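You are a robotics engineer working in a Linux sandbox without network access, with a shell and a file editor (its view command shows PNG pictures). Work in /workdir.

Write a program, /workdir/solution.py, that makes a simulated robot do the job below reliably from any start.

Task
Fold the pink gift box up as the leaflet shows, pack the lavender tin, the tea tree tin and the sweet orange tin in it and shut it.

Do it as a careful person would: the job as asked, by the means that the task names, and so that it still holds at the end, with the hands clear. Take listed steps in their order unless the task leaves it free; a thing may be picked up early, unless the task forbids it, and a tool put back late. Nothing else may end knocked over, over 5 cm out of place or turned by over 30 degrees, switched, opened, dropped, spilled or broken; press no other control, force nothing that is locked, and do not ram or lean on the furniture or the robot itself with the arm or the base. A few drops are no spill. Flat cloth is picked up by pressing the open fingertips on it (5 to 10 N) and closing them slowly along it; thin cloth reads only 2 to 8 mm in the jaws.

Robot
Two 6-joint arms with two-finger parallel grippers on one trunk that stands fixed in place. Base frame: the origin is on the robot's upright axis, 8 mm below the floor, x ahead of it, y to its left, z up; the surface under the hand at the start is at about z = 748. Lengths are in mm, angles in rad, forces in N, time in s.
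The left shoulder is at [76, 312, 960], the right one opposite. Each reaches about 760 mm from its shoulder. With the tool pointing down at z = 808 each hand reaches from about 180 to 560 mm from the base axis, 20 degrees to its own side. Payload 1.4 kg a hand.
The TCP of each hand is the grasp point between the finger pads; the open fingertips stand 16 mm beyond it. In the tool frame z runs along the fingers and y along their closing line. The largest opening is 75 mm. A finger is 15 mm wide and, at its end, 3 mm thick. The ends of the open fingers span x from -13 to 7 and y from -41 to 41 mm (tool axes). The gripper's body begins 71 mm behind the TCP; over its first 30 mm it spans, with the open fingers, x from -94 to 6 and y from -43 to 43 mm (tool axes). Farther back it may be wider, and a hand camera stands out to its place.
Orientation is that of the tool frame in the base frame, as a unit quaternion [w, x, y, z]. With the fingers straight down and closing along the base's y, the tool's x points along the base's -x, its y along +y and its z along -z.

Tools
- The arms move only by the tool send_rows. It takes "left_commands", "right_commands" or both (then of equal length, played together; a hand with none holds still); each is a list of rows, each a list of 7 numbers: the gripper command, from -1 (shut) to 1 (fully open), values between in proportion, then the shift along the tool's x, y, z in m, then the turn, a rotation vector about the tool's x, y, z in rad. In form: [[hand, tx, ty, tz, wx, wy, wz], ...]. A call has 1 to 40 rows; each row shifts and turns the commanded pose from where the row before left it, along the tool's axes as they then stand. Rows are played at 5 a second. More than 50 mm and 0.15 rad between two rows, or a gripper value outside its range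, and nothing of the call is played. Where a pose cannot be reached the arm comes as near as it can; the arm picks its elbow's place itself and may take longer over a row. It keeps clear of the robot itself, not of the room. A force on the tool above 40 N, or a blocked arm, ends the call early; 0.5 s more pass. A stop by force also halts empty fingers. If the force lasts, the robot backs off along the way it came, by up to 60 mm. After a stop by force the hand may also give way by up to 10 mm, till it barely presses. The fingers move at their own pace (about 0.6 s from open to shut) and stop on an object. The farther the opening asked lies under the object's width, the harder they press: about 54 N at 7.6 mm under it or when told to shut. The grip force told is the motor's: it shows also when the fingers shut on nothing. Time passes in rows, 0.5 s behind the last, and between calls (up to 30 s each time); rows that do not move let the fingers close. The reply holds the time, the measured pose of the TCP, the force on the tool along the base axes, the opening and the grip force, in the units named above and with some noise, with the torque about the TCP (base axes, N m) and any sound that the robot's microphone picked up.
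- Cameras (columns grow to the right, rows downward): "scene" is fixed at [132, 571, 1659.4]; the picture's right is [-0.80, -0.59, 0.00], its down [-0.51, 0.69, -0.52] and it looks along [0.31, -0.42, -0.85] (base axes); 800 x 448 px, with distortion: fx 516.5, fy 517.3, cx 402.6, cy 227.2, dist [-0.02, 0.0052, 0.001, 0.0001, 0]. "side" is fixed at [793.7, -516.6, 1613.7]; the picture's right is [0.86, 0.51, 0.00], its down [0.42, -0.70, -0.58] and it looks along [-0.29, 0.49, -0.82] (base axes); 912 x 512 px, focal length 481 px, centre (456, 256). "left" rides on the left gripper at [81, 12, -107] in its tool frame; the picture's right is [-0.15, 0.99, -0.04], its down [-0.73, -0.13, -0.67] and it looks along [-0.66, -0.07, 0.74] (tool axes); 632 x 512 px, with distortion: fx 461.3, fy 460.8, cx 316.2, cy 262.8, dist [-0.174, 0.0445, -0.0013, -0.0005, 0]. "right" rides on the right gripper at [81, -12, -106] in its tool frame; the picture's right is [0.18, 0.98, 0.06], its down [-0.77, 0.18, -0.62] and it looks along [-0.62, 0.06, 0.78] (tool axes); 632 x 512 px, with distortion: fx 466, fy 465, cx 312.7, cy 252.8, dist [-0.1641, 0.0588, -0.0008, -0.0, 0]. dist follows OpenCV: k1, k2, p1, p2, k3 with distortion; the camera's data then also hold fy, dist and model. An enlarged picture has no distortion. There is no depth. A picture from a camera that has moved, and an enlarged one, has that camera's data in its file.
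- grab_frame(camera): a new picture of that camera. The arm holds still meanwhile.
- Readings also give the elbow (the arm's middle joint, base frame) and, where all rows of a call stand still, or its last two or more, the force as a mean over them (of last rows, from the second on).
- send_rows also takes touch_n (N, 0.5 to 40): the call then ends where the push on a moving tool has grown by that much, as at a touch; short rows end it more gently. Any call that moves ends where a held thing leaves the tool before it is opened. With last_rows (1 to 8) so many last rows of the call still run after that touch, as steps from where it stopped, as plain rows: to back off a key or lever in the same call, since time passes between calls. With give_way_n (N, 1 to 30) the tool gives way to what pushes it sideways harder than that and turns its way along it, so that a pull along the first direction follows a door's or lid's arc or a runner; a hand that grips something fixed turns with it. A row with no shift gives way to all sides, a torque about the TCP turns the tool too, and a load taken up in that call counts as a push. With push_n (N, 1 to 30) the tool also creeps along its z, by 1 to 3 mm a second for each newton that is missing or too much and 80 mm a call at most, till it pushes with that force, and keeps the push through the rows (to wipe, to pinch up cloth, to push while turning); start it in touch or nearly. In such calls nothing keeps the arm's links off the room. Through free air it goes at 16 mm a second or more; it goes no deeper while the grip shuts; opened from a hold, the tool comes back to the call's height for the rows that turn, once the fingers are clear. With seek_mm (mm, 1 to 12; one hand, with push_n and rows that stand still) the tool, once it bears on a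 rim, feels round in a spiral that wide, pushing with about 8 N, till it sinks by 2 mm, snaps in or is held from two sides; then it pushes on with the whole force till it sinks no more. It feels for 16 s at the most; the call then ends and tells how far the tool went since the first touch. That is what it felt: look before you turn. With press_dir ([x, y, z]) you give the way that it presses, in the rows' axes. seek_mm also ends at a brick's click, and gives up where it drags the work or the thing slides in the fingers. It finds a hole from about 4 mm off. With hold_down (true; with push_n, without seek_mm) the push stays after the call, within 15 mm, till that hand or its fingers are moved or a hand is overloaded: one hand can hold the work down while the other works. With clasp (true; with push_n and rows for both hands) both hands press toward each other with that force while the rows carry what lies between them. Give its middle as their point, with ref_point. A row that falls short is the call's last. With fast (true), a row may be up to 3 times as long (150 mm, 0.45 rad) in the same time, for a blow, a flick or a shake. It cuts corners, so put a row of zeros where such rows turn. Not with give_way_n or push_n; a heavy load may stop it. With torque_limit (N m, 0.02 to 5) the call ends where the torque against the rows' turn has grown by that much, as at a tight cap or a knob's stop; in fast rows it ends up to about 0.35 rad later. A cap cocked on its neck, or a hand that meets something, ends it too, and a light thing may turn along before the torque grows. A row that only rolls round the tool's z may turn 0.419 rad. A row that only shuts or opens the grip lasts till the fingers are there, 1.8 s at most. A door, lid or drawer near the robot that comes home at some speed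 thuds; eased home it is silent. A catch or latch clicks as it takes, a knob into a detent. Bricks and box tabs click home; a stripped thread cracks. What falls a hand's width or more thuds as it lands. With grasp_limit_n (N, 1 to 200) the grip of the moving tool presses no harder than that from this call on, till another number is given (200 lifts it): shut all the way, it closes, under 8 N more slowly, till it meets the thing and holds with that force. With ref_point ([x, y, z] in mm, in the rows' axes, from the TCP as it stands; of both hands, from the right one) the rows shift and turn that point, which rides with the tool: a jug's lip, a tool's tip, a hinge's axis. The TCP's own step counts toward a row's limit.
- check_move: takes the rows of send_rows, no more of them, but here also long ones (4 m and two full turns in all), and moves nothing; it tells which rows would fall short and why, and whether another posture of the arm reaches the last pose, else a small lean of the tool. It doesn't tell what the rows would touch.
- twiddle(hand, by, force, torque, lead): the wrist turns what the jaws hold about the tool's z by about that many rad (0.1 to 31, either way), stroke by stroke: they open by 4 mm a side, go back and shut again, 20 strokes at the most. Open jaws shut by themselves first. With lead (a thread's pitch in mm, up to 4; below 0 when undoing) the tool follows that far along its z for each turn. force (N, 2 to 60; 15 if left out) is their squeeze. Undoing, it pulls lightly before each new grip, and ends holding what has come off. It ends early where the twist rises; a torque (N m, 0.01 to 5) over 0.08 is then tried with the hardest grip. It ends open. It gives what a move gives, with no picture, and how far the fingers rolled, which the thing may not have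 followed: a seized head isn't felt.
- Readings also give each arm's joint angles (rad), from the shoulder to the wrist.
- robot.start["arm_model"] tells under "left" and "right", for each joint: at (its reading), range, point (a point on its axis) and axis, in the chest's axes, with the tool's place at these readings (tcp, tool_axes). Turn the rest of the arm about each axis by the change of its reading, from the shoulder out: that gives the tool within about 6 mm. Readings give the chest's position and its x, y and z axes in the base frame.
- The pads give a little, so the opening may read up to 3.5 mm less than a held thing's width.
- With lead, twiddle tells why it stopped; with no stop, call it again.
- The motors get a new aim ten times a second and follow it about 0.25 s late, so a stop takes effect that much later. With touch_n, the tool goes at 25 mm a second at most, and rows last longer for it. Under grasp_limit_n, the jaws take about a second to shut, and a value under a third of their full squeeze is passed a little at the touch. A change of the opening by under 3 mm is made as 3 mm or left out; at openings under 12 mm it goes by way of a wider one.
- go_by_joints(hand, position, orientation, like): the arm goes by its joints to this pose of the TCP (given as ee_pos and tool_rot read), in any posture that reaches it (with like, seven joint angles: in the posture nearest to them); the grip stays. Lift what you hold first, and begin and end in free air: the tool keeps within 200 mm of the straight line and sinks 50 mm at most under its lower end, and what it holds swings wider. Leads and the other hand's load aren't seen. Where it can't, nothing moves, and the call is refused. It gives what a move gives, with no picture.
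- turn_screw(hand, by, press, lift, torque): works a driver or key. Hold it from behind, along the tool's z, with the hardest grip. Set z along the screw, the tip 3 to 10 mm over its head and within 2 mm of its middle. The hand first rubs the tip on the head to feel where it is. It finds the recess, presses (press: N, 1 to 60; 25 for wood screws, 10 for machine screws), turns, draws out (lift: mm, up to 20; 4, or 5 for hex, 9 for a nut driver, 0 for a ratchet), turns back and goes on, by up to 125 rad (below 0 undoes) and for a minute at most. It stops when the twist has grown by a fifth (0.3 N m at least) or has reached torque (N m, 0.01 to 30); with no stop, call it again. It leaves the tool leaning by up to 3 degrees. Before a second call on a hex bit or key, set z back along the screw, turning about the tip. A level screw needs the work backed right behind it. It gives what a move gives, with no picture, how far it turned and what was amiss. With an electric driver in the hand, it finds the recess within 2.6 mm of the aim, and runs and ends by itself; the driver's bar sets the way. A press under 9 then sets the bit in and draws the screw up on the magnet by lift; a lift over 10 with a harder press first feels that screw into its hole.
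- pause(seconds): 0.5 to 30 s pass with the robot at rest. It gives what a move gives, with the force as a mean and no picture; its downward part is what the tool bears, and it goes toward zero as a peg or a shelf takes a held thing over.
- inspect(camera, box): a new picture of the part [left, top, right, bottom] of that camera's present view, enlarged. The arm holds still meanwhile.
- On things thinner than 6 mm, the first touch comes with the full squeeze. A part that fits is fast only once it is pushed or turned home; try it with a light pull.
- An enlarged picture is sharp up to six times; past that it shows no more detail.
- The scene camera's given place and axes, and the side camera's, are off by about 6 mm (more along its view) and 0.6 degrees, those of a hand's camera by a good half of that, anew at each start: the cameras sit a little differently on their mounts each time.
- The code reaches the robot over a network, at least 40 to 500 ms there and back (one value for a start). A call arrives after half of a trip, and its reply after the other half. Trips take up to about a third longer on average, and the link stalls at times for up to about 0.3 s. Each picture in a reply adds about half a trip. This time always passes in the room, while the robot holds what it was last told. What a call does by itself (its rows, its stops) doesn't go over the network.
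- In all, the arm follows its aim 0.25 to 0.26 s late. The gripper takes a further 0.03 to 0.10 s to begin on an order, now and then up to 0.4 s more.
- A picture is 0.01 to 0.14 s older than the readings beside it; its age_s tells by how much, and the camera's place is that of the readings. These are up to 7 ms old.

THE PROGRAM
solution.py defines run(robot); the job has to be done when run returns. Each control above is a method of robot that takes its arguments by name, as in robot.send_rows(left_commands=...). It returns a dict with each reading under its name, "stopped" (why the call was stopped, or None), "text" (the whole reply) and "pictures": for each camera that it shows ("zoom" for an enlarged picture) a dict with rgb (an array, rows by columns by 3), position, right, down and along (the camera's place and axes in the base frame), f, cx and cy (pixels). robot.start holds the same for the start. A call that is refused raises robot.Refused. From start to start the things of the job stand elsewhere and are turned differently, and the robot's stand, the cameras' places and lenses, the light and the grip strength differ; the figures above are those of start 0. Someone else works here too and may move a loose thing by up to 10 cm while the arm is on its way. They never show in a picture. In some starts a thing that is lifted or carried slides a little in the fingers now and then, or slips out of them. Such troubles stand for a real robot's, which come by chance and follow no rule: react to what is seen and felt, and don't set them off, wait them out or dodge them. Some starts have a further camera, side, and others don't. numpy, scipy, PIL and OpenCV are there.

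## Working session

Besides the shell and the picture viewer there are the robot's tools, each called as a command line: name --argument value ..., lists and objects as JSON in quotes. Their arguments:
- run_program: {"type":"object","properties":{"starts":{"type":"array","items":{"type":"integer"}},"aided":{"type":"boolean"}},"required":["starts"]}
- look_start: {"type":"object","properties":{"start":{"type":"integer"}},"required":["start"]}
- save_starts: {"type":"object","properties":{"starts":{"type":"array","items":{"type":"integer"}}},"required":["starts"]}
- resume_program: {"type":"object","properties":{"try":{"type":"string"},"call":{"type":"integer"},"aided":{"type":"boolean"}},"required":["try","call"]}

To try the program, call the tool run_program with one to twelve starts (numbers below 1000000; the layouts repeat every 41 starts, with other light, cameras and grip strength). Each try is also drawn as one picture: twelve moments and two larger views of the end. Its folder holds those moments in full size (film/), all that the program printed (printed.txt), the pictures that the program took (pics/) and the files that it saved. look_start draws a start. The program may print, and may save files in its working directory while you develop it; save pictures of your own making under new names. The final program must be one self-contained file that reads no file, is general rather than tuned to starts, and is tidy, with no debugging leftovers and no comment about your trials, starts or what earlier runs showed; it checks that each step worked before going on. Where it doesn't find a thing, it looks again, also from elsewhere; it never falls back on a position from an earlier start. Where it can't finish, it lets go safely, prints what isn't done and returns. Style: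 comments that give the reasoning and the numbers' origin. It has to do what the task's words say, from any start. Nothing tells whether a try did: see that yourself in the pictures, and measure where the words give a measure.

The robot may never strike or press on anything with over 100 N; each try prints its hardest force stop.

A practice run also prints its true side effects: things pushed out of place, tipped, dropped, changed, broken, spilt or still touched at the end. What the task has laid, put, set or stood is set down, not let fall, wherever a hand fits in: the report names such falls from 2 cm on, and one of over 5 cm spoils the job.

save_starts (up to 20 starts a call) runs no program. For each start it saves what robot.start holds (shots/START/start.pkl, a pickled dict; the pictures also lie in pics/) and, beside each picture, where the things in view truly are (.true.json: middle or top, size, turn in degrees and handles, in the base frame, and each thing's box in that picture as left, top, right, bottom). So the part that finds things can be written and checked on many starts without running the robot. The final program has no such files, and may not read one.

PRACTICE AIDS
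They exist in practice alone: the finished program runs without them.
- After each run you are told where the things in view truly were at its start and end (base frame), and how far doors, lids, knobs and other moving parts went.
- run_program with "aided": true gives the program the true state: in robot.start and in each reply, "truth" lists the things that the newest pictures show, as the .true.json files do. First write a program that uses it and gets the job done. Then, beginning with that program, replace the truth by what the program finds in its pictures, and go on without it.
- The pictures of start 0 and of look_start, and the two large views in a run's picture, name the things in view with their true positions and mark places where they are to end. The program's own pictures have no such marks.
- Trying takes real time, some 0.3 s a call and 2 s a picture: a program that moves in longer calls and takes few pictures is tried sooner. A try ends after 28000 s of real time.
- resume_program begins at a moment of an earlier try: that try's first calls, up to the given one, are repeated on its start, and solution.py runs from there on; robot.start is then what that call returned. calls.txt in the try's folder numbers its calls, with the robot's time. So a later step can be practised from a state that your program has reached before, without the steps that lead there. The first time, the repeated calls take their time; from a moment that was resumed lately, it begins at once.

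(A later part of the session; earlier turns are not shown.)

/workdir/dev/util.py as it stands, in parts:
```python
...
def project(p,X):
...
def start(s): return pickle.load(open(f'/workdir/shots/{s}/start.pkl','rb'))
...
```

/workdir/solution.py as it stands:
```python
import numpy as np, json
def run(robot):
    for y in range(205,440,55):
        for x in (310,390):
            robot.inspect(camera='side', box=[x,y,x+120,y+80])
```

View /workdir/pics/mosaic.png

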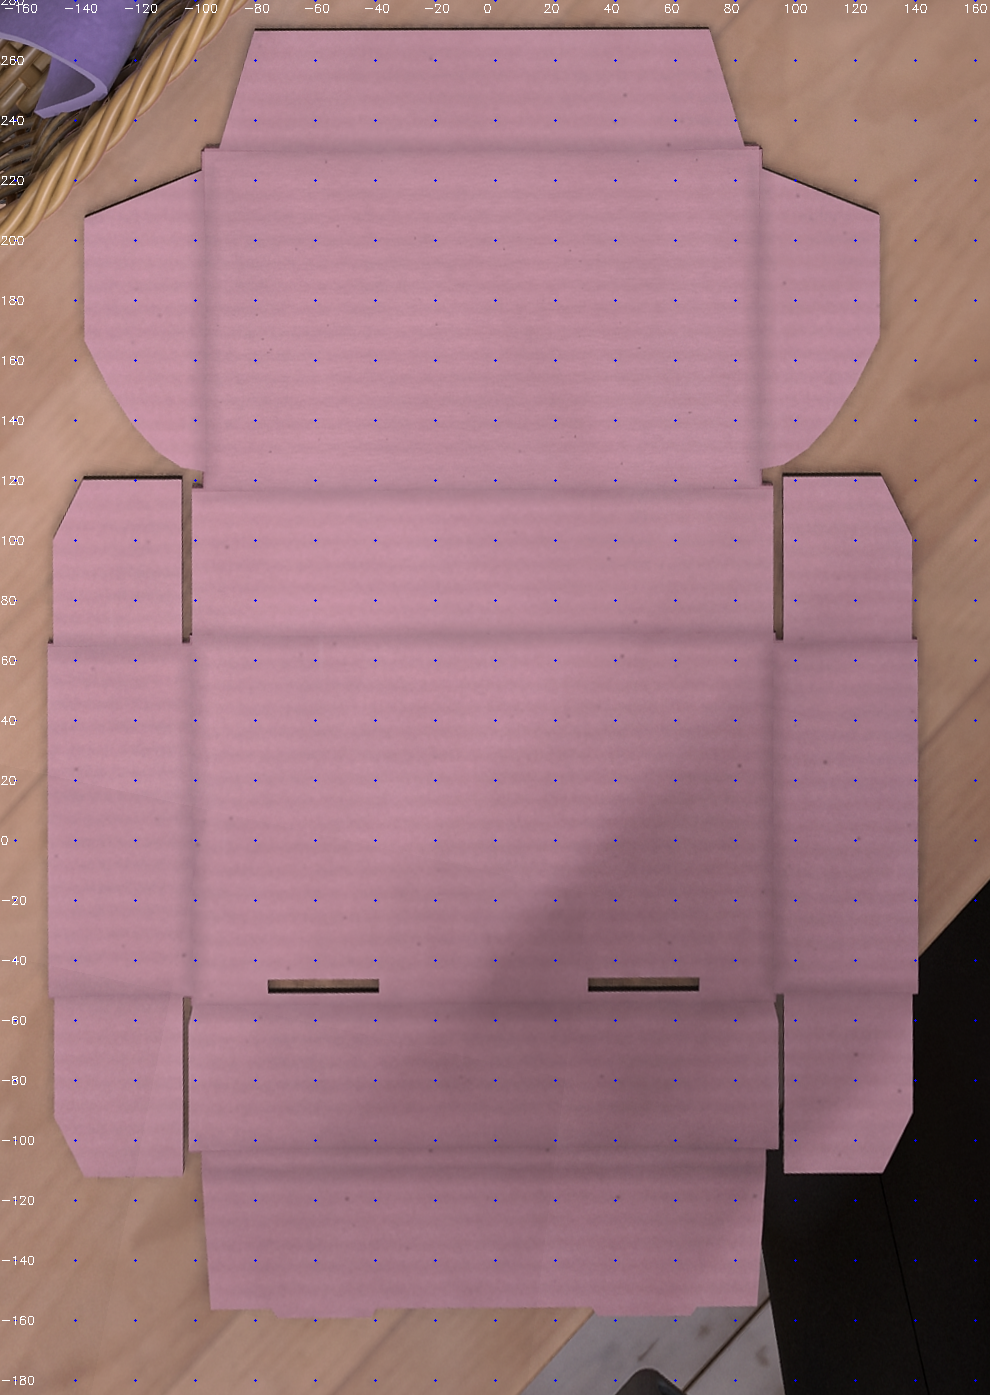

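```bash
cd /workdir
cat > dev/lib0.py <<'EOF'
import numpy as np, pickle, time
from scipy.spatial.transform import Rotation as Rot
def rv(v): return Rot.from_rotvec(v).as_matrix()
def logR(R): return Rot.from_matrix(R).as_rotvec()
def quat(q): return Rot.from_quat([q[1],q[2],q[3],q[0]]).as_matrix()
def Rz(a): return rv([0,0,a])
DOWN=np.diag([-1.,1,-1])
D=np.radians
class A:
    def __init__(s,robot,h):
        s.robot=robot; s.h=h; s.r=robot.start
        s.p=np.array(s.r[h+'_ee_pos']); s.R=quat(s.r[h+'_tool_rot']); s.g=1
    def rows(s,p,R,step=30,turn=0.14):
        p=np.array(p,float)
        w=logR(s.R.T@R); n=int(max(1,np.ceil(np.linalg.norm(p-s.p)/step),np.ceil(np.linalg.norm(w)/turn)))
        d=(p-s.p)/n; out=[]
        for i in range(n):
            out.append([s.g]+list(s.R.T@d/1000)+list(w/n)); s.R=s.R@rv(w/n)
        s.p=p
        return out
    def send(s,rows,**k):
        s.r=s.robot.send_rows(**{s.h+'_commands':[[float(x) for x in r] for r in rows]},**k); return s.r
    def go(s,p,R,step=30,**k):
        return s.send(s.rows(p,R,step),**k)
    def err(s):
        return np.round(np.array(s.r[s.h+'_ee_pos'])-s.p,1), np.round(np.degrees(logR(quat(s.r[s.h+'_tool_rot'])@s.R.T)),1)
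def slim(r):
    r=dict(r); r['pictures']={k:{a:b for a,b in v.items() if a!='rgb'} for k,v in r.get('pictures',{}).items()}; return r
EOF
cat dev/lib0.py > solution.py; cat >> solution.py <<'EOF'
def run(robot):
    L,R=A(robot,'left'),A(robot,'right'); log=[]
    rng=np.random.default_rng(0)
    r=R.go(R.p+[0,0,20],R.R); print(r['text'],list(r),list(r['pictures']))
    for i in range(3):
        R.go(R.p,R.R); print(R.err(),R.r['time_s'])
    for i in range(8):
        R.go(R.p+[0,2,0],R.R); print(R.err(),R.r['right_force'])
    for i in range(8):
        R.go(R.p+[0,0,-2],R.R); print(R.err(),R.r['right_force'])
    print(robot.check_move(right_commands=[[1,0.5,0,0,0,0,0]]))
    for a,c,az in((R,[400,-170],0.4),(L,[380,-60],-0.8)):
        for i in range(30):
            p=[c[0]+rng.uniform(-70,70),c[1]+rng.uniform(-70,70),rng.uniform(810,930)]
            Rm=Rz(az+rng.uniform(-1.3,1.3))@DOWN@rv([rng.uniform(-.4,.4),rng.uniform(-.1,.5),0])
            a.go(p,Rm); r0=a.r
            g=robot.grab_frame(camera=a.h)
            if i==0: print(g['text'],list(g))
            print(a.h,i,a.err(),a.r[a.h+'_force'],a.r['stopped'])
            log.append((a.h,a.p.copy(),a.R.copy(),slim(r0),g))
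        if a is R: a.go([250,-450,980],DOWN)
    pickle.dump((slim(robot.start),log),open('log.pkl','wb'))
EOF
```

```text
(no output)
```

run_program --starts '[0]' --aided true

```text
start 0: the program ran to its end; ended at 165 s after 142 calls; force stops 0; side effects: none; picture: runs/004_start0/film.png
truly, at the start (base frame, mm): pink gift box middle [417.0, -132.0, 750.0], turned -137.0 degrees; lavender tin middle [503.0, 106.0, 762.0], turned -173.0 degrees; pink gift box inside top [418.0, -133.0, 751.0], turned -137.0 degrees; tea tree tin middle [528.0, 195.0, 762.0], turned -112.0 degrees; sweet orange tin middle [489.0, 283.0, 762.0], turned -107.0 degrees; pink gift box right front ear middle [269.0, -150.0, 750.0], turned to -0.0 degrees (shut 90.0, open 0.0); pink gift box front wall middle [358.0, -69.0, 750.0], turned to -0.0 degrees (shut 90.0, open 0.0); pink gift box wall top middle [340.0, -49.0, 750.0], turned to -0.0 degrees (shut 90.0, open 0.0); pink gift box right side middle [328.0, -214.0, 750.0], turned to 0.0 degrees (shut 90.0, open 0.0); pink gift box inner wall middle [321.0, -30.0, 750.0], turned to -0.0 degrees (shut 90.0, open 0.0); pink gift box right back ear middle [387.0, -276.0, 750.0], turned to 0.0 degrees (shut 90.0, open 0.0); pink gift box back wall middle [475.0, -195.0, 750.0], turned to -0.0 degrees (shut 90.0, open 0.0); pink gift box left front ear middle [445.0, 14.0, 750.0], turned to -0.0 degrees (shut 90.0, open 0.0); pink gift box left side middle [505.0, -50.0, 750.0], turned to 0.0 degrees (shut 90.0, open 0.0); pink gift box left back ear middle [563.0, -112.0, 750.0], turned to 0.0 degrees (shut 90.0, open 0.0); pink gift box right lid wing middle [452.0, -330.0, 750.0], turned to 0.0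 degrees (shut 90.0, open 0.0)
truly, at the end (base frame, mm): pink gift box middle [413.0, -116.0, 750.0], turned -141.0 degrees; lavender tin middle [494.0, 161.0, 762.0], turned 165.0 degrees; pink gift box inside top [414.0, -118.0, 751.0], turned -141.0 degrees; tea tree tin middle [531.0, 194.0, 762.0], turned -114.0 degrees; sweet orange tin middle [489.0, 279.0, 762.0], turned -106.0 degrees; pink gift box inner wall middle [326.0, -7.0, 750.0], turned to 0.0 degrees (shut 90.0, open 0.0); pink gift box wall top middle [342.0, -28.0, 750.0], turned to -0.0 degrees (shut 90.0, open 0.0); pink gift box front wall middle [359.0, -49.0, 750.0], turned to -0.0 degrees (shut 90.0, open 0.0); pink gift box left front ear middle [453.0, 27.0, 750.0], turned to 0.0 degrees (shut 90.0, open 0.0); pink gift box right front ear middle [264.0, -123.0, 750.0], turned to 0.0 degrees (shut 90.0, open 0.0); pink gift box left side middle [507.0, -41.0, 750.0], turned to 0.0 degrees (shut 90.0, open 0.0); pink gift box right side middle [318.0, -191.0, 750.0], turned to 0.0 degrees (shut 90.0, open 0.0); pink gift box back wall middle [466.0, -183.0, 750.0], turned to 0.0 degrees (shut 90.0, open 0.0); pink gift box left back ear middle [560.0, -108.0, 750.0], turned to 0.0 degrees (shut 90.0, open 0.0); pink gift box right back ear middle [372.0, -258.0, 750.0], turned to 0.0 degrees (shut 90.0, open 0.0); tin tray middle [515.0, 206.0, 754.0], turned -174.0 degrees
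truly, parts that move: pink gift box right front ear turns from 90 (shut) to 0 (open) degrees: -0 at the start, -0 to -0 on the way, 0 at the end; pink gift box front wall turns from 90 (shut) to 0 (open) degrees: -0 at the start, -0 to -0 on the way, -0 at the end; pink gift box wall top turns from 90 (shut) to 0 (open) degrees: -0 at the start, -0 to 0.1 on the way, -0 at the end; pink gift box right side turns from 90 (shut) to 0 (open) degrees: 0 at the start, 0 to 0 on the way, 0 at the end; pink gift box inner wall turns from 90 (shut) to 0 (open) degrees: -0 at the start, -0 to -0 on the way, 0 at the end; pink gift box right back ear turns from 90 (shut) to 0 (open) degrees: 0 at the start, 0 to 0 on the way, 0 at the end; pink gift box back wall turns from 90 (shut) to 0 (open) degrees: -0 at the start, -0 to -0 on the way, 0 at the end; pink gift box left front ear turns from 90 (shut) to 0 (open) degrees: -0 at the start, -0 to -0 on the way, 0 at the end
.5, 1.5, -0.9] None
left 3 (array([ -8.8,  83.8, -78.5]), array([-24.4,  -3.3,  10.6])) [2.0, -3.0, 1.8] None
left 4 (array([-11.4, 103.8, -95.6]), array([-25.1,  -3.5,  10.6])) [2.2, -2.4, -0.8] None
left 5 (array([ 20. ,  63.7, -46.9]), array([-23.9,  -6.5,   8.5])) [2.4, 2.7, 8.8] None
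left 6 (array([-12.4, 113.7, -88.6]), array([-23.7,  -2.8,  10.6])) [3.1, -0.9, -2.3] None
left 7 (array([ -2.5, 100.9, -70.2]), array([-24.4,  -2.4,   9.9])) [1.5, -2.0, -2.1] None
left 8 (array([ -7.6,  98. , -66.5]), array([-25.3,  -3.5,  10.2])) [-4.9, 3.5, -1.2] None
left 9 (array([ 25. ,  46.9, -47.2]), array([-29. ,  -6.7,  11.3])) [6.2, 1.9, 12.9] None
left 10 (array([ -19.2,   79.3, -116. ]), array([-24.9,  -3. ,  10.3])) [2.3, -2.5, -1.6] None
left 11 (array([-38.9,  68.1, -43.1]), array([-23.9,   6.1,  13.6])) [-2.9, 10.2, 29.3] None
left 12 (array([-61.2, 102. , -81.9]), array([-20.1,   8.6,  14.4])) [-7.3, 4.8, 11.5] None
left 13 (array([ -16.7,   98.1, -105. ]), array([-24.9,  -2.6,  10.6])) [4.7, -1.6, -0.4] None
left 14 (array([ -6.5,  82.4, -81. ]), array([-24.4,  -2.4,  10.6])) [3.5, -3.5, -0.7] None
left 15 (array([  3.8,  32.2, -35. ]), array([-35. ,  -3.8,  12.2])) [-4.1, -2.4, 13.1] None
left 16 (array([-12.3, 116. , -83.8]), array([-25.2,  -2.9,   9.4])) [5.0, -0.6, -1.9] None
left 17 (array([ -9.4, 111.8, -77.3]), array([-25.5,  -3.8,  10.4])) [-6.6, 2.1, 0.1] None
left 18 (array([  2.4,  86.8, -61.8]), array([-24.2,  -2.5,  10.6])) [3.7, -2.8, -1.2] None
left 19 (array([ 42.3,  40.4, -33.6]), array([-34.3, -14. ,   6. ])) [3.6, -1.3, 13.1] None
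left 20 (array([-24.3,  45.7, -27.6]), array([-29.1,   4.5,  14.6])) [-9.4, 1.3, 10.7] None
left 21 (array([ -18.6,  104.8, -106.7]), array([-24.7,  -2.8,  10.6])) [2.7, -2.4, 0.1] None
left 22 (array([ -5.5,  95.4, -73.3]), array([-24.8,  -4.5,   9.9])) [-4.9, 2.2, 0.3] None
left 23 (array([ 11.9,  61.9, -94.7]), array([-27.8,  -9.1,   7.7])) [4.2, -0.2, 2.0] None
left 24 (array([-16.2,  93.1, -56.8]), array([-20.7,   0.2,  11.3])) [-5.1, 5.3, 5.1] None
left 25 (array([ -0.7, 101.7, -69.8]), array([-24.4,  -2.3,  10.6])) [2.5, -2.5, -0.1] None
left 26 (array([ -2.6,  75.3, -64.8]), array([-25.1,  -4.1,   9. ])) [0.5, 0.6, 1.7] None
left 27 (array([-10.3,  94.1, -93.7]), array([-24.1,  -3.2,  10.9])) [2.0, -2.5, -1.1] None
left 28 (array([ -22. ,   95.3, -120.8]), array([-23.9,  -3.1,   9.4])) [-2.4, 2.0, -1.0] None
left 29 (array([ -1.4,  90.7, -77.9]), array([-24. ,  -3.3,   9.8])) [4.7, -1.9, -1.0] None
```

```bash
cd /workdir; head -75 runs/004_start0/printed.txt | cut -c1-400
```

```text
time_s: 0.8
left_ee_pos: [253.4, 478.7, 1011.9]
left_tool_rot: [0.0, -0.003, 1.0, 0.01]
left_force: [0.0, -0.5, 0.0]
left_ft_torque: [0.02, 0.01, -0.02]
left_opening: 74.9
left_grasp_force: 0.1
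left_joint angles: [-0.637, 0.091, 0.0, 1.604, 1.436, 1.587, -0.632]
left_elbow: [94.8, 326.0, 1223.0]
right_ee_pos: [314.9, -115.5, 977.8]
right_tool_rot: [0.007, -0.003, 1.0, -0.001]
right_force: [-2.6, -0.6, -1.9]
right_ft_torque: [0.01, -0.04, 0.03]
right_opening: 74.9
right_grasp_force: 0.1
right_joint angles: [0.557, 0.293, 0.0, 1.494, 1.342, 1.58, 0.552]
right_elbow: [141.9, -248.9, 1213.2]
right joints allow a turn about the tool's z of: [1.396, -2.793]
chest position: [0.0, 0.1, 960.1]
chest axes: [[1.0, 0.0, 0.0], [0.0, 1.0, 0.0], [0.0, 0.0, 1.0]] ['stopped', 'text', 'time_s', 'left_ee_pos', 'left_tool_rot', 'left_force', 'left_ft_torque', 'left_opening', 'left_grasp_force', 'left_joint angles', 'left_elbow', 'right_ee_pos', 'right_tool_rot', 'right_force', 'right_ft_torque', 'right_opening', 'right_grasp_force', 'right_joint angles', 'right_elbow', "right joints allow a turn a
(array([-0.8, -0.2, -3.2]), array([-0. ,  0.1,  0.1])) 1.6
(array([-0.8, -0.2, -3.2]), array([-0. ,  0.1,  0.1])) 2.5
(array([-0.8, -0.2, -3.2]), array([-0. ,  0.1,  0.1])) 3.3
(array([-0.8, -1.8, -2.6]), array([-0. ,  0.1,  0.1])) [-2.3, -1.5, -1.1]
(array([-1.2, -1.9, -1.6]), array([ 0.1, -0.1,  0.1])) [-1.1, -1.3, -2.3]
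(array([-0.6, -2.7, -0.8]), array([ 0.2, -0.2,  0.1])) [-3.8, -3.0, -1.9]
(array([-0.5, -1.9, -0.1]), array([ 0.3, -0.3,  0.1])) [-1.6, -1.1, -0.6]
(array([-1.2, -2.4,  0.3]), array([ 0.3, -0.3,  0.2])) [-3.8, -2.5, -1.5]
(array([-0.9, -2.3,  1. ]), array([ 0.3, -0.3,  0.2])) [-2.0, -1.4, -1.8]
(array([-1.2, -2.2,  0.2]), array([ 0.3, -0.3,  0.2])) [-1.7, -1.9, -0.7]
(array([-0.7, -1.3,  0.1]), array([ 0.3, -0.3,  0.2])) [-3.4, -2.1, -2.2]
(array([-0.3, -1.1,  2. ]), array([ 0.5, -0.3,  0.1])) [-1.0, -1.4, 0.0]
(array([-0.1, -1.1,  4. ]), array([ 0.5, -0.5,  0.1])) [1.5, 0.8, 0.5]
(array([ 0.5, -1.4,  3.9]), array([ 0.3, -0.5,  0.1])) [1.1, 0.2, 1.9]
(array([-0.1, -0.7,  3.5]), array([ 0.5, -0.5,  0.1])) [1.2, 0.0, 1.4]
(array([-0.2, -1.1,  3.2]), array([ 0.3, -0.3,  0.2])) [0.0, -1.1, 0.4]
(array([-0.2, -0.8,  3.3]), array([ 0.5, -0.3,  0.1])) [0.7, -0.1, 0.5]
(array([-0.2, -0.8,  4.1]), array([ 0.3, -0.3,  0.2])) [0.5, -0.5, 1.2]
(array([-0.2, -0.8,  4.3]), array([ 0.2, -0.2,  0.2])) [-2.2, -1.5, 0.4]
{'stopped': None, 'text': "right hand would fall short: row 1 (row 1: the arm would meet the robot's body; short by 167.0 mm and 0.0 rad; no clear posture reaches the last pose from here)", 'right hand would fall short': "row 1 (row 1: the arm would meet the robot's body; short by 167.0 mm and 0.0 rad; no clear posture reaches the last pose from here)", 'truth': [{'name': 'pink gift box', 'centre'
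taken ['stopped', 'text', 'taken', 'truth', 'pictures']
right 0 (array([ 6.1,  1.8, -3.2]), array([-0.1, -3.3,  0.7])) [-1.1, 0.2, -0.1] None
right 1 (array([-0.4, -1.9, -4.3]), array([-0.6,  0.4, -0.8])) [0.8, -1.1, -0.7] None
right 2 (array([ 8.4, 27. , -9.2]), array([ 3.2, -9.6, 27.5])) [0.0, 1.1, -0.9] None
right 3 (array([-20.5, -15.6, -14.7]), array([ 2.7, -3.3, 27.1])) [4.9, 1.7, -0.8] None
right 4 (array([-31.5,  -0.3, -10.2]), array([ 2.7, -3.9, 26.4])) [4.2, 3.2, 0.5] None
right 5 (array([-27.6,  11.7,  -2.9]), array([ 2.7, -4.9, 27.2])) [-5.7, -2.1, 0.3] None
right 6 (array([-59.7, -19.4, -13.1]), array([ 2.5, -3.6, 26.6])) [-1.9, -1.4, -1.4] None
right 7 (array([-23. ,   6.9,  -3.9]), array([ 3.8, -4.9, 26.4])) [2.6, 1.1, 1.8] None
right 8 (array([-48.5, -38.2, -13.1]), array([ 3.3, -3.7, 26.5])) [1.8, 1.4, 1.1] None
right 9 (array([ -7.6, -10.1, -11.4]), array([ 2.6, -4.7, 26.7])) [-3.5, -0.6, -0.8] None
right 10 (array([-10. ,  -3.2,  -8.3]), array([ 3.8, -4.9, 26.6])) [-5.8, -2.7, 1.4] None
right 11 (array([-52.3, -33.5, -13.6]), array([ 2.5, -3.6, 26.7])) [1.7, 0.5, -1.8] None
right 12 (array([-59.4, -16. ,  -4.6]), array([ 3.7, -4.9, 25.9])) [0.5, -0.3, 0.1] None
right 13 (array([-50.8,  37.8, -18. ]), array([ 3.2, -8.2, 23.6])) [-8.0, -4.4, -1.2] None
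right 14 (array([-73.6,  -7.5, -20.6]), array([ 1.3, -2.5, 22.9])) [2.1, 2.7, -0.5] None
right 15 (array([-88.1,  19.9, -10.1]), array([ 2. , -3.4, 23.8])) [-1.2, -2.0, 1.2] None
right 16 (array([-83.1, -22.7, -20.6]), array([ 1.1, -4.2, 24.1])) [0.9, 1.5, 0.6] None
right 17 (array([-85.3,  14.9, -13.5]), array([ 2.3, -4.2, 24.6])) [-3.2, -1.6, -0.5] None
right 18 (array([-66.9, -27.4, -23.5]), array([ 1.6, -2.5, 24.5])) [3.3, 2.4, 0.5] None
right 19 (array([-65.3,  15.6, -14.9]), array([ 2.2, -4.4, 23.7])) [-3.8, -0.4, 0.5] None
right 20 (array([-51.9,  -7.7, -21.3]), array([ 0.9, -3.6, 23.9])) [2.5, 0.3, -1.0] None
right 21 (array([-46.3,  31.4, -10.4]), array([ 2.1, -4.6, 24.6])) [-3.1, -0.9, 0.4] None
right 22 (array([-64.2,  18.1, -20.9]), array([ 2. , -2.9, 23.5])) [2.3, 0.7, -0.4] None
right 23 (array([-56.5,  26.6, -16.8]), array([ 0.8, -2.9, 23.8])) [2.4, 2.9, 0.3] None
right 24 (array([-75.3,  -9.6, -14.7]), array([ 2.4, -3.9, 23.4])) [-1.5, -2.4, 0.8] None
right 25 (array([-40.5, -23.6, -24.9]), array([ 1.1, -2.8, 24.7])) [2.4, 1.5, -1.7] None
right 26 (array([-45.8,  27.7, -15.6]), array([ 1.3, -3.5, 24.7])) [-4.7, 0.0, -0.8] None
right 27 (array([-81.3,  -8.3, -13.2]), array([ 1.3, -5.4, 23.5])) [-1.0, -0.1, 0.4] None
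right 28 (array([-65. ,  25.9, -18.4]), array([ 1.6, -2.7, 23.9])) [2.8, 2.2, -0.7] None
right 29 (array([-81.8,  18.6, -18.1]), array([ 1.1, -2.3, 24.4])) [1.8, 2.9, -0.2] None
taken ['stopped', 'text', 'taken', 'truth', 'pictures']
left 0 (array([-12.8,  48. ,  20. ]), array([ 0.4, -1.4,  1.7])) [-1.0, 1.9, 1.1] None
left 1 (array([ 15.7,  -1.1, -16.4]), array([-13.3,  -0.5,   9.7])) [4.6, -4.4, 0.5] None
left 2 (array([ -3.8, 114.9, -65.1]), array([-24.6,  -3.2,  10.7])) [-0.5, 1.5, -0.9] None
```

```bash
cd /workdir && cat > dev/fit0.py <<'EOF'
import sys; sys.path.insert(0,'/workdir/dev')
from util import *
from lib0 import rv,logR,quat
from scipy.optimize import least_squares
HALF=[(0,262.7),(76,262.7),(87.3,223.4),(93.3,223.4),(93.3,216.4),(132.4,201),(132.4,160),(125.1,145),(117.4,132.7),(109.1,123),(99.1,117),(93.3,116),None,
(100.2,114),(132.5,114),(143.2,93.4),(143.2,59.3),(145,59.3),(145,-59.3),(143.2,-59.3),(143.2,-98.3),(133.2,-118.6),(100.2,-118.6),None,(94,-116),(91.2,-163),(72,-163),(69,-166),(39,-166),(36,-163),(0,-163)]
def samples(step=4):
    P=[];N=[]
    for a,b in zip(HALF,HALF[1:]):
        if a is None or b is None: continue
        a=np.array(a,float);b=np.array(b,float);L=np.linalg.norm(b-a)
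        if L<8: continue
        t=(b-a)/L;n=np.array([-t[1],t[0]])
        for s in np.linspace(2.5,L-2.5,max(2,int(L/step))):
            p=a+t*s
            for m in(1,-1): P.append([p[0]*m,p[1],0]);N.append([n[0]*m,n[1],0])
    return np.array(P),np.array(N)
P,N=samples()
def moved(p,d):
    q=dict(p);R=rv(d[3:]/200)
    for k in('right','down','along'): q[k]=R@np.array(p[k])
    q['position']=np.array(p['position'])+d[:3]
    return q
def fit(p,c,yaw,show=None):
    im=cv2.GaussianBlur(p['rgb'].astype(np.float32),(0,0),0.8)+12
    mag=np.log(im[...,2]/im[...,1])+0.6*np.log(im[...,0]/im[...,1]); lum=im.mean(2)-12
    dark=cv2.dilate(cv2.erode((lum<55).astype(np.uint8),np.ones((11,11))),np.ones((19,19))).astype(np.float32)
    X=P@Rz(yaw).T+c;Nn=N@Rz(yaw).T
    d=np.zeros(6)
    for rng,w in((60,6),(40,5),(20,4),(10,3),(5,2),(3,2)):
        q=moved(p,d);uv=project(q,X);t=project(q,X+np.cross(Nn,[0,0,1]))-uv
        n=np.stack([-t[:,1],t[:,0]],1);n/=np.linalg.norm(n,axis=1)[:,None];n*=np.sign(np.sum(n*(project(q,X+Nn)-uv),1))[:,None]
        s=np.arange(-rng-w,rng+w+.01,.5)
        G=(uv[:,None]+n[:,None]*s[None,:,None]-.5).astype(np.float32)
        get=lambda a:cv2.remap(a,G[...,0],G[...,1],cv2.INTER_LINEAR,borderMode=cv2.BORDER_REPLICATE)
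        m=get(mag);k=2*w
        cs=np.cumsum(m,1); sc=((cs[:,k:-k]-m[:,k:-k]/2-cs[:,:-2*k]+m[:,:-2*k]/2)-(cs[:,2*k:]-m[:,2*k:]/2-cs[:,k:-k]+m[:,k:-k]/2))/k
        sc*=get(dark)[:,k:-k]<.5
        j=sc.argmax(1);b=sc.max(1);e=uv+n*s[k:-k][j][:,None]
        cc=(X-q['position']);cos=cc@q['along']/np.linalg.norm(cc,axis=1)
        ok=(b>.08)&(e[:,0]>4)&(e[:,1]>4)&(e[:,0]<im.shape[1]-4)&(e[:,1]<im.shape[0]-4)&(cos>.6)&(j>0)&(j<sc.shape[1]-1)
        if ok.sum()<20: return None
        f=lambda d:np.r_[np.sum((project(moved(p,d),X[ok])-e[ok])*n[ok],1),d/15*max(rng/10,.3)]
        r=least_squares(f,d,loss='cauchy',f_scale=rng/5);d=r.x
    res=r.fun[:-6]
    if show:
        I=p['rgb'].copy()
        for u in project(moved(p,d),X)[cos>.6]: cv2.circle(I,(int(u[0]),int(u[1])),1,(0,255,0),-1)
        Image.fromarray(I).save(show)
    good=abs(res)<1.5
    return d,ok.sum(),np.median(abs(res)),(X[ok][good],e[ok][good],n[ok][good])
if __name__=='__main__':
    st,log=pickle.load(open('runs/004_start0/log.pkl','rb'));out=[]
    for i,(h,pc,Rc,r,g) in enumerate(log):
        b=[t for t in g['truth'] if t['name']=='pink gift box']
        if not b: continue
        b=b[0];p=g['pictures'][h]
        o=fit(p,np.array(b['centre'])+[0,0,1.3],np.radians(b['yaw']),f'pics/f{i}.png' if i<4 else None)
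        if o is None: continue
        d=o[0];tcp=np.array(r[h+'_ee_pos'])
        e=rv(d[3:]/200)@(tcp-p['position'])+p['position']+d[:3]-tcp
        print(h,i,o[1],round(o[2],2),'tcp err',np.round(e,1),'rot',np.round(np.degrees(d[3:]/200),1),r[h+'_joint angles'])
        out.append((h,r,{k:v for k,v in p.items() if k!='rgb'},o))
    pickle.dump((st,out),open('pics/fit0.pkl','wb'))
EOF
python3 dev/fit0.py; python3 -c "
import pickle
st,log=pickle.load(open('/workdir/runs/004_start0/log.pkl','rb')); print(log[0][3]['pictures'].keys(), log[0][4]['text'])"
```

```text
right 0 36 0.03 tcp err [-2.5  5.5 10.1] rot [0.1 5.4 1. ] [0.091, 1.066, 0.0, 1.051, 1.442, 1.375, 0.888]
right 1 111 0.03 tcp err [  6.6 -18.   -5.1] rot [-3.5  3.7  1.5] [0.546, 0.38, 0.0, 1.831, 0.679, 1.635, -0.979]
right 2 129 0.02 tcp err [-8.4 -6.1  3. ] rot [-1.1  4.8  1.8] [0.272, 0.906, 0.0, 0.913, 1.445, 1.751, 0.257]
right 3 62 0.1 tcp err [-4.1 -4.4  8.3] rot [-1.5  4.9  1.8] [0.278, 0.735, 0.0, 1.644, 1.021, 1.546, 0.372]
right 4 146 0.02 tcp err [  9.8 -12.5  -3.4] rot [-3.9  3.6  1.4] [0.595, 0.112, 0.0, 2.047, 0.766, 1.85, -1.534]
right 5 81 0.06 tcp err [  4.8 -14.5  -0.4] rot [-2.9  3.5  1.7] [0.482, 0.52, 0.0, 1.817, 0.744, 1.627, -0.967]
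right 6 132 0.01 tcp err [  1.1 -15.6   0.8] rot [-2.7  3.6  1.7] [0.545, 0.415, 0.0, 1.609, 1.141, 1.6, 0.049]
right 7 46 0.05 tcp err [-1.   1.4  1.4] rot [-5.5  2.2  2.8] [0.539, 0.576, 0.0, 1.66, 1.084, 1.749, -1.314]
right 8 192 0.03 tcp err [ -1.1 -15.6   0.1] rot [-3.1  3.9  1.6] [0.632, 0.195, 0.0, 1.972, 0.969, 1.843, 0.457]
right 9 98 0.42 tcp err [ 4.  -9.4 -2.2] rot [-1.4  3.2  1.7] [0.279, 0.41, 0.0, 1.841, 1.005, 1.417, -1.374]
right 10 81 0.13 tcp err [  4.7 -13.2   6.3] rot [-1.9  4.   1.4] [0.361, 0.721, 0.0, 1.59, 1.072, 1.595, -0.716]
right 11 89 0.04 tcp err [-0.8 -8.8  7.7] rot [-1.1  3.3  1.5] [0.4, 0.691, 0.0, 1.616, 1.213, 1.393, 0.511]
right 12 97 0.29 tcp err [  5.5 -14.2   9.5] rot [-2.7  3.8  1.2] [0.625, 0.829, 0.0, 1.258, 1.449, 1.656, -0.017]
right 13 83 0.01 tcp err [ -3.  -12.1   3.5] rot [-2.1  2.9  1.2] [0.513, 0.88, 0.0, 1.012, 1.449, 1.689, -0.274]
right 14 36 0.02 tcp err [ 14.2 -17.4   1.1] rot [-2.6  3.7  0.9] [0.778, 0.567, 0.0, 1.653, 1.297, 1.749, -1.107]
right 15 44 0.02 tcp err [  2.3 -18.1   9.4] rot [-5.1  1.5  0.5] [0.935, 0.719, 0.0, 1.81, 0.588, 2.194, -0.813]
right 16 67 0.04 tcp err [ 14.7 -18.    3.7] rot [-5.3  2.9  2.4] [0.841, 0.127, 0.0, 2.033, 0.951, 1.614, -0.817]
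right 17 35 0.08 tcp err [  4.7 -14.3   7.7] rot [-3.3  2.8  1.3] [0.665, 1.007, 0.0, 1.068, 1.442, 1.642, -0.251]
right 18 129 0.04 tcp err [-4.4 -8.8 -0.8] rot [-2.4  3.8  2. ] [0.543, 0.154, 0.0, 2.143, 0.881, 1.735, 0.949]
right 19 154 0.02 tcp err [-4.6 -7.   1.8] rot [-1.8  3.9  1.9] [0.459, 0.485, 0.0, 1.51, 1.213, 1.791, 0.789]
right 20 134 0.03 tcp err [  2.1 -12.8   0.8] rot [-2.2  3.5  1.9] [0.403, 0.316, 0.0, 1.768, 1.138, 1.431, -0.586]
right 21 41 0.04 tcp err [-2.6 -9.6  5. ] rot [-1.2  3.8  1.9] [0.344, 0.829, 0.0, 1.358, 1.107, 1.6, 0.066]
right 23 102 0.02 tcp err [  2.2 -14.8  -2.1] rot [-3.7  4.2  1.5] [0.543, 0.436, 0.0, 1.812, 0.691, 1.81, -0.536]
right 24 27 0.18 tcp err [ 16.4 -15.2  10.2] rot [-5.8  2.8  1.5] [0.841, 0.682, 0.0, 1.773, 0.941, 1.813, -0.763]
right 25 52 0.04 tcp err [  8.3 -18.5   3. ] rot [0.7 2.4 2.2] [0.522, 0.574, 0.0, 1.983, 0.897, 1.639, -0.695]
right 26 160 0.02 tcp err [-6.3 -2.2  1.6] rot [-0.6  3.8  1.9] [0.155, 0.6, 0.0, 1.4, 1.18, 1.388, 0.459]
right 27 84 0.03 tcp err [  0.8 -12.1   6.6] rot [-2.3  3.   1.5] [0.489, 0.66, 0.0, 1.422, 1.353, 1.326, 0.127]
right 28 67 0.04 tcp err [  8.1 -14.4  -3.3] rot [-2.3  3.1  1.4] [0.565, 0.555, 0.0, 1.716, 0.962, 1.566, -1.539]
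right 29 85 0.02 tcp err [ 12.8 -16.5  -1.6] rot [-5.5  2.4  0.8] [0.86, 0.326, 0.0, 2.049, 0.536, 2.032, -1.203]
left 30 128 0.04 tcp err [ 0.9 -0.6  2.6] rot [ 0.7 -0.8  1.1] [0.693, 1.3, 0.0, 0.29, 1.478, 1.431, 0.368]
left 31 131 0.01 tcp err [-0.2 -2.4  2.2] rot [ 0.5 -1.1  1.2] [0.735, 1.115, 0.0, 0.618, 1.513, 1.588, 0.304]
left 32 131 0.04 tcp err [-0.4 -2.5  2.2] rot [ 0.4 -1.1  1.2] [0.735, 1.117, 0.0, 0.611, 1.527, 1.59, 0.3]
left 33 105 0.04 tcp err [-4.4  2.   0.5] rot [ 0.8 -0.3  1. ] [0.543, 0.866, 0.0, 1.44, 0.651, 1.19, -0.876]
left 34 121 0.02 tcp err [-2.1  2.9  4.9] rot [ 0.9 -0.6  1.1] [0.754, 0.555, 0.0, 1.728, 0.691, 1.613, -0.946]
left 35 88 0.03 tcp err [-0.2  1.3  3.6] rot [ 0.7 -1.3  1.5] [0.737, 0.876, 0.0, 1.417, 0.782, 1.538, 0.675]
left 36 185 0.03 tcp err [-2.5  2.   4.1] rot [0.6 0.  0.6] [0.337, 0.621, 0.0, 1.836, 0.253, 0.937, 0.555]
left 37 218 0.04 tcp err [-1.7  2.4  2.2] rot [ 0.5 -0.5  0.7] [0.742, 0.478, 0.0, 1.834, 0.478, 1.323, 0.511]
left 38 104 0.05 tcp err [-1.3 -0.   2.7] rot [ 0.7 -1.1  0.5] [0.627, 1.019, 0.0, 0.932, 1.232, 1.316, -0.15]
left 39 42 0.02 tcp err [1.8 3.4 2.8] rot [ 0.7 -0.6  1.4] [0.52, 0.935, 0.0, 1.459, 0.78, 0.927, 0.581]
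left 40 81 0.42 tcp err [0.2 2.2 3.2] rot [ 1.  -0.9  0.7] [0.48, 0.661, 0.0, 1.819, 0.709, 1.045, -0.279]
left 41 61 0.19 tcp err [0.9 3.1 7.4] rot [ 0.3 -0.2  0.7] [0.417, 0.799, 0.0, 1.669, 0.691, 1.168, 0.698]
left 42 176 0.47 tcp err [-2.2  3.3  2.9] rot [1.2 0.1 0.2] [0.358, 0.862, 0.0, 1.503, 0.827, 0.897, -0.422]
left 43 170 0.28 tcp err [0.2 4.4 2.2] rot [ 1.1 -0.3  0.4] [0.44, 0.705, 0.0, 1.628, 0.723, 1.052, -0.663]
left 44 186 0.08 tcp err [-0.5  6.7  1.5] rot [ 0.7 -0.1  0.7] [0.742, 0.48, 0.0, 2.073, 0.112, 1.299, -0.801]
left 45 173 0.16 tcp err [0.1 0.5 5. ] rot [ 0.4 -0.3  0. ] [0.372, 1.236, 0.0, 0.923, 1.141, 0.696, 0.07]
left 46 102 0.06 tcp err [-0.4  1.9  3.2] rot [0.1 0.6 0.9] [0.325, 0.862, 0.0, 1.372, 0.923, 0.911, 0.843]
left 47 40 0.34 tcp err [ 21.    1.1 -58. ] rot [-16.9  23.3  -0. ] [0.459, 1.126, 0.0, 0.742, 1.388, 1.262, 0.284]
left 48 109 0.04 tcp err [-2.9  5.   2.3] rot [ 0.9 -0.3  1.5] [0.824, 0.768, 0.0, 1.511, 0.581, 1.487, -0.869]
left 49 144 0.03 tcp err [1.8 2.6 5.4] rot [ 0.2 -0.7  0.9] [0.407, 0.897, 0.0, 1.651, 0.23, 0.761, 0.86]
left 50 122 0.07 tcp err [-3.1 -0.7  5.2] rot [ 0.8 -0.1  1. ] [0.463, 1.328, 0.0, 0.686, 1.295, 0.895, 0.307]
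left 51 191 0.06 tcp err [-2.6  2.4  4.4] rot [ 0.4 -0.5  0.9] [0.648, 0.431, 0.0, 1.944, 0.48, 1.585, -0.312]
left 52 191 0.06 tcp err [-1.8  3.3  2.9] rot [ 1.1 -0.5  0.5] [0.623, 0.75, 0.0, 1.475, 0.764, 1.25, -0.979]
left 53 176 0.05 tcp err [0.2 3.9 2. ] rot [ 0.6 -0.3  0.4] [0.457, 0.564, 0.0, 2.089, 0.103, 0.92, -0.182]
left 54 68 0.02 tcp err [-0.9  2.6  4.2] rot [ 0.8 -0.4  1.2] [0.595, 0.915, 0.0, 1.356, 0.775, 1.347, 0.447]
left 55 118 0.05 tcp err [-3.   4.2  3.5] rot [ 0.8 -0.7  0.9] [0.838, 0.787, 0.0, 1.552, 0.45, 1.862, -0.972]
left 56 54 0.1 tcp err [-1.8 -0.6  2.9] rot [ 0.7 -1.1  0.7] [0.661, 1.143, 0.0, 0.902, 1.136, 1.625, 0.175]
left 57 105 0.39 tcp err [-5.   5.8  5.2] rot [ 0.8 -0.3  1.5] [0.742, 0.567, 0.0, 1.946, 0.253, 1.655, -0.93]
left 58 98 0.02 tcp err [-2.9  1.2  3.9] rot [ 0.9 -0.9  1.2] [0.668, 0.517, 0.0, 1.913, 0.648, 1.501, -0.871]
left 59 79 0.05 tcp err [-1.4  0.4  2.8] rot [ 0.8 -1.   1.6] [0.637, 0.557, 0.0, 1.847, 0.546, 1.321, 1.063]
dict_keys([]) taken
```

```bash
cd /workdir && cat > dev/cal0.py <<'EOF'
import sys; sys.path.insert(0,'/workdir/dev')
from util import *
from lib0 import rv,logR,quat
from scipy.optimize import least_squares
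np.set_printoptions(precision=2,suppress=True,linewidth=200)
st,out=pickle.load(open('pics/fit0.pkl','rb'))
J=[0,1,3,4,5,6]
def fk(h,q,full=False):
    m=st['arm_model'][h];R=np.eye(3);t=np.array(st['chest position'],float);ax=[];pt=[]
    for k,j in enumerate(J):
        a=np.array(m['axis'][j]);a/=np.linalg.norm(a);p=np.array(m['point'][j])
        ax.append(R@a);pt.append(R@p+t)
        Q=rv(a*(q[k]-m['at'][j]));t=t+R@(p-Q@p);R=R@Q
    o=(R@m['tcp']+t,R@np.array(m['tool_axes']).T)
    return o+(np.array(ax),np.array(pt)) if full else o
for h in('right','left'):
    D=[o for o in out if o[0]==h and o[3][2]<.25 and o[3][1]>45]
    E=[]
    for _,r,p,o in D:
        q=np.array(r[h+'_joint angles'])[J];t,R=fk(h,q);Rr=quat(r[h+'_tool_rot'])
        E.append(np.r_[t-r[h+'_ee_pos'],np.degrees(logR(R@Rr.T)),Rr.T@(p['position']-np.array(r[h+'_ee_pos']))])
    print(h,len(D),'fk err',np.mean(E,0),np.std(E,0))
    def feats(r):
        q=np.array(r[h+'_joint angles'])[J];t,R,ax,pt=fk(h,q,True)
        pts=[(2,(pt[1]+pt[2])/2,1.47),(3,(pt[2]+pt[3])/2,.98),(4,(pt[3]+pt[4])/2,.46),(5,pt[5],.4),(6,t+R@[-35,0,-90],.6)]
        tau=np.array([sum(m*9.81e-3*ax[k]@np.cross(c-pt[k],[0,0,-1]) for n,c,m in pts if n>k) for k in range(6)])
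        return t,R,ax,pt,tau
    F=[feats(d[1]) for d in D]
    print('tau',np.mean([f[4] for f in F],0),np.std([f[4] for f in F],0))
    def res(x,mode,per=False):
        rr=[]
        for (_,r,p,o),(t,R,ax,pt,tau) in zip(D,F):
            dq=np.radians(x[:6]+x[12:18]*tau)
            Rc=rv(np.radians(x[21:24]));tc=x[18:21]+np.array([400,-130,750])-Rc@[400,-130,750]
            for k in range(6):
                Q=rv(ax[k]*dq[k]);tc=tc+Rc@(pt[k]-Q@pt[k]);Rc=Rc@Q
            q=dict(p);Q=Rc@rv(R@np.radians(x[9:12]))
            for k in('right','down','along'): q[k]=Q@np.array(p[k])
            q['position']=Rc@(p['position']+R@x[6:9])+tc
            X,e,n=o[3];rr.append(np.sum((project(q,X)-e)*n,1))
        if per: return np.array([np.sqrt(np.mean(a**2)) for a in rr])
        sig=np.r_[[3]*6,[3]*3,[.4]*3,[1 if mode&1 else 1e-4]*6,[1 if mode&2 else 1e-4]*3,[1e-4]*2,[.5 if mode&2 else 1e-4]]
        return np.concatenate(rr+[x/sig])
    for mode in(0,1,2,3):
        r=least_squares(res,np.zeros(24),args=(mode,))
        x=r.x;print(mode,'rms',np.sqrt(np.mean(r.fun**2)).round(2),'off',x[:6],'cam',x[6:12],'comp',x[12:18],'box',x[18:])
    print(res(x,mode,True))
EOF
python3 dev/cal0.py
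```

```text
right 21 fk err [  -0.09    0.03    0.1    -0.01    0.01    0.02   81.45  -11.59 -107.05] [0.26 0.27 0.17 0.06 0.07 0.06 0.28 0.3  0.23]
tau [ 0.    8.18  4.38 -0.04 -0.06  0.  ] [0.   1.51 0.43 0.27 0.11 0.01]
0 rms 5.13 off [-1.16  1.81 -1.41  2.24  0.84 -5.47] cam [-2.08  1.72 -6.07 -1.11  2.04  2.47] comp [-0. -0.  0.  0. -0. -0.] box [ 0.  0. -0. -0. -0.  0.]
1 rms 3.81 off [-0.73  7.41 -4.61  3.31  0.89 -4.06] cam [ 7.98  1.44 -8.67 -0.6   0.23  1.89] comp [-0.   -0.35  0.19 -0.24 -3.44 -0.29] box [ 0. -0. -0. -0. -0.  0.]
2 rms 2.11 off [-1.2   0.38 -0.01  4.35  0.42 -1.96] cam [ 9.07 -2.63 -3.41 -0.38 -0.17  0.03] comp [-0.  0.  0.  0. -0.  0.] box [17.65  8.48 -6.36 -0.   -0.    1.07]
3 rms 2.0 off [-1.21 -2.44  1.69  4.81  0.41 -1.75] cam [ 7.61 -3.73 -1.28 -0.43  0.07 -0.23] comp [ 0.    0.15 -0.19  0.69  0.77 -1.35] box [20.44  9.94 -9.74 -0.   -0.    1.12]
[0.94 4.44 1.23 1.5  2.23 1.99 0.69 1.68 1.59 2.13 1.51 0.93 0.9  2.56 1.15 1.4  1.15 2.19 1.47 1.05 1.66]
left 24 fk err [  -0.08    0.14   -0.02    0.02   -0.     -0.01   82.02   12.72 -107.2 ] [0.25 0.28 0.28 0.07 0.07 0.05 0.27 0.31 0.19]
tau [ 0.   10.34  4.48  0.24  0.14 -0.01] [0.   1.53 0.29 0.27 0.17 0.02]
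0 rms 2.82 off [-0.05 -0.82  0.84 -0.36  0.97 -0.62] cam [ 0.44 -4.64 -2.58  0.32  0.38 -1.29] comp [-0. -0.  0.  0. -0.  0.] box [ 0. -0. -0.  0. -0.  0.]
1 rms 2.63 off [ 0.15  0.24 -1.26 -0.28  1.31 -0.55] cam [ 1.38 -4.32 -3.43  0.42 -0.02 -1.4 ] comp [ 0.   -0.06  0.38 -0.03 -0.9  11.12] box [-0. -0. -0.  0. -0.  0.]
2 rms 2.8 off [-0.06 -0.94  0.83 -0.19  0.98 -0.53] cam [ 0.53 -3.88 -3.03  0.33  0.37 -1.02] comp [-0.  0.  0.  0. -0.  0.] box [ 0.46 -0.7  -1.2   0.   -0.    0.19]
3 rms 2.6 off [ 0.15  0.11 -1.35 -0.18  1.37 -0.71] cam [ 1.18 -4.09 -3.87  0.42  0.04 -1.35] comp [ 0.   -0.05  0.37  0.07 -1.11  9.5 ] box [-0.06 -0.1  -1.12  0.   -0.    0.25]
[1.81 2.   2.23 2.12 2.15 3.54 0.96 0.78 2.49 3.79 3.26 2.83 2.31 2.07 4.25 4.8  2.81 1.84 2.05 3.47 2.11 3.53 1.7  2.25]
```

```bash
cd /workdir && cat >> dev/lib0.py <<'EOF'
JN=[0,1,3,4,5,6]
class Kin:
    def __init__(s,st,h):
        m=st['arm_model'][h]
        s.at=np.array(m['at'])[JN]; s.lim=np.array(m['range'])[JN]
        s.ax=np.array(m['axis'])[JN]; s.ax/=np.linalg.norm(s.ax,axis=1)[:,None]
        c=np.array(st['chest position']); s.pt=np.array(m['point'])[JN]+c
        s.tcp=np.array(m['tcp'])+c; s.R0=Rot.from_matrix(np.array(m['tool_axes']).T).as_matrix()
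    def fk(s,q,full=False):
        R=np.eye(3);t=np.zeros(3);ax=[];pt=[]
        Qs=rv(s.ax*(q-s.at)[:,None])
        for a,p,Q in zip(s.ax,s.pt,Qs):
            ax.append(R@a);pt.append(R@p+t);t=t+R@(p-Q@p);R=R@Q
        o=(R@s.tcp+t,R@s.R0)
        return o+(np.array(ax),np.array(pt)) if full else o
    def ik(s,p,R,q=None):
        q=s.at.copy() if q is None else np.array(q,float)
        for i in range(40):
            t,Q,ax,pt=s.fk(q,True); e=np.r_[p-t,200*logR(R@Q.T)]
            if np.linalg.norm(e)<.02: return q
            Jm=np.c_[np.cross(ax,t-pt),200*ax].T
            d=np.linalg.solve(Jm.T@Jm+4*np.eye(6),Jm.T@e); d*=min(1,.4/abs(d).max())
            q=np.clip(q+d,s.lim[:,0],s.lim[:,1])
        return None
EOF
cat dev/lib0.py > solution.py; cat >> solution.py <<'EOF'
def run(robot):
    L,R=A(robot,'left'),A(robot,'right'); log=[]
    rng=np.random.default_rng(0)
    b=[t for t in robot.start['truth'] if t['name']=='pink gift box'][0]; c=np.array(b['centre'])
    def jump(a,p,Rm):
        q=Rot.from_matrix(Rm).as_quat()
        a.r=robot.go_by_joints(hand=a.h,position=[float(x) for x in p],orientation=[float(q[i]) for i in(3,0,1,2)]); a.p=np.array(p,float);a.R=Rm
        print('jump',a.err(),a.r['time_s'],a.r['stopped'])
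    jump(L,[260,450,950],DOWN)
    for a,sg in ((R,-1),(L,1)):
        K=Kin(robot.start,a.h); i=0
        jump(a,[330,sg*200,930],DOWN)
        while i<28:
            p=c+[rng.uniform(-100,100),rng.uniform(-150,150),rng.uniform(70,190)]
            az=np.arctan2(p[1]-300*sg,p[0]-60)
            Rm=Rz(az)@DOWN@rv([rng.uniform(-.6,.6),0,0])@rv([0,rng.uniform(-.8,.3),0])@Rz(rng.uniform(-1.7,1.7))
            q=K.ik(p,Rm)
            if q is None or min((q-K.lim[:,0]).min(),(K.lim[:,1]-q).min())<.2: continue
            cam=p+Rm@[81,0,-107]; d=Rm@[-.5,0,.86]; hit=cam+d*(c[2]-cam[2])/d[2]
            if d[2]>-.4 or np.linalg.norm(hit-c-[0,-40,0])>110: continue
            p0,R0=a.p,a.R; rows=a.rows(p,Rm); ck=robot.check_move(**{a.h+'_commands':rows})
            if 'fall short' in ck['text'] and 'row ' in ck['text']: print(ck['text']); a.p,a.R=p0,R0; continue
            if i==0: print(ck['text'])
            a.send(rows+[[1,0,0,0,0,0,0]]); r0=a.r; i+=1
            g=robot.grab_frame(camera=a.h)
            print(a.h,i,a.err(),np.round(1000*(np.array(a.r[a.h+'_joint angles'])[JN]-q)),a.r['stopped'])
            log.append((a.h,a.p.copy(),a.R.copy(),slim(r0),g))
        jump(a,[260,sg*450,950],DOWN)
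    pickle.dump((slim(robot.start),log),open('log.pkl','wb'))
    print('\n'*60)
EOF
```

```text
(no output)
```

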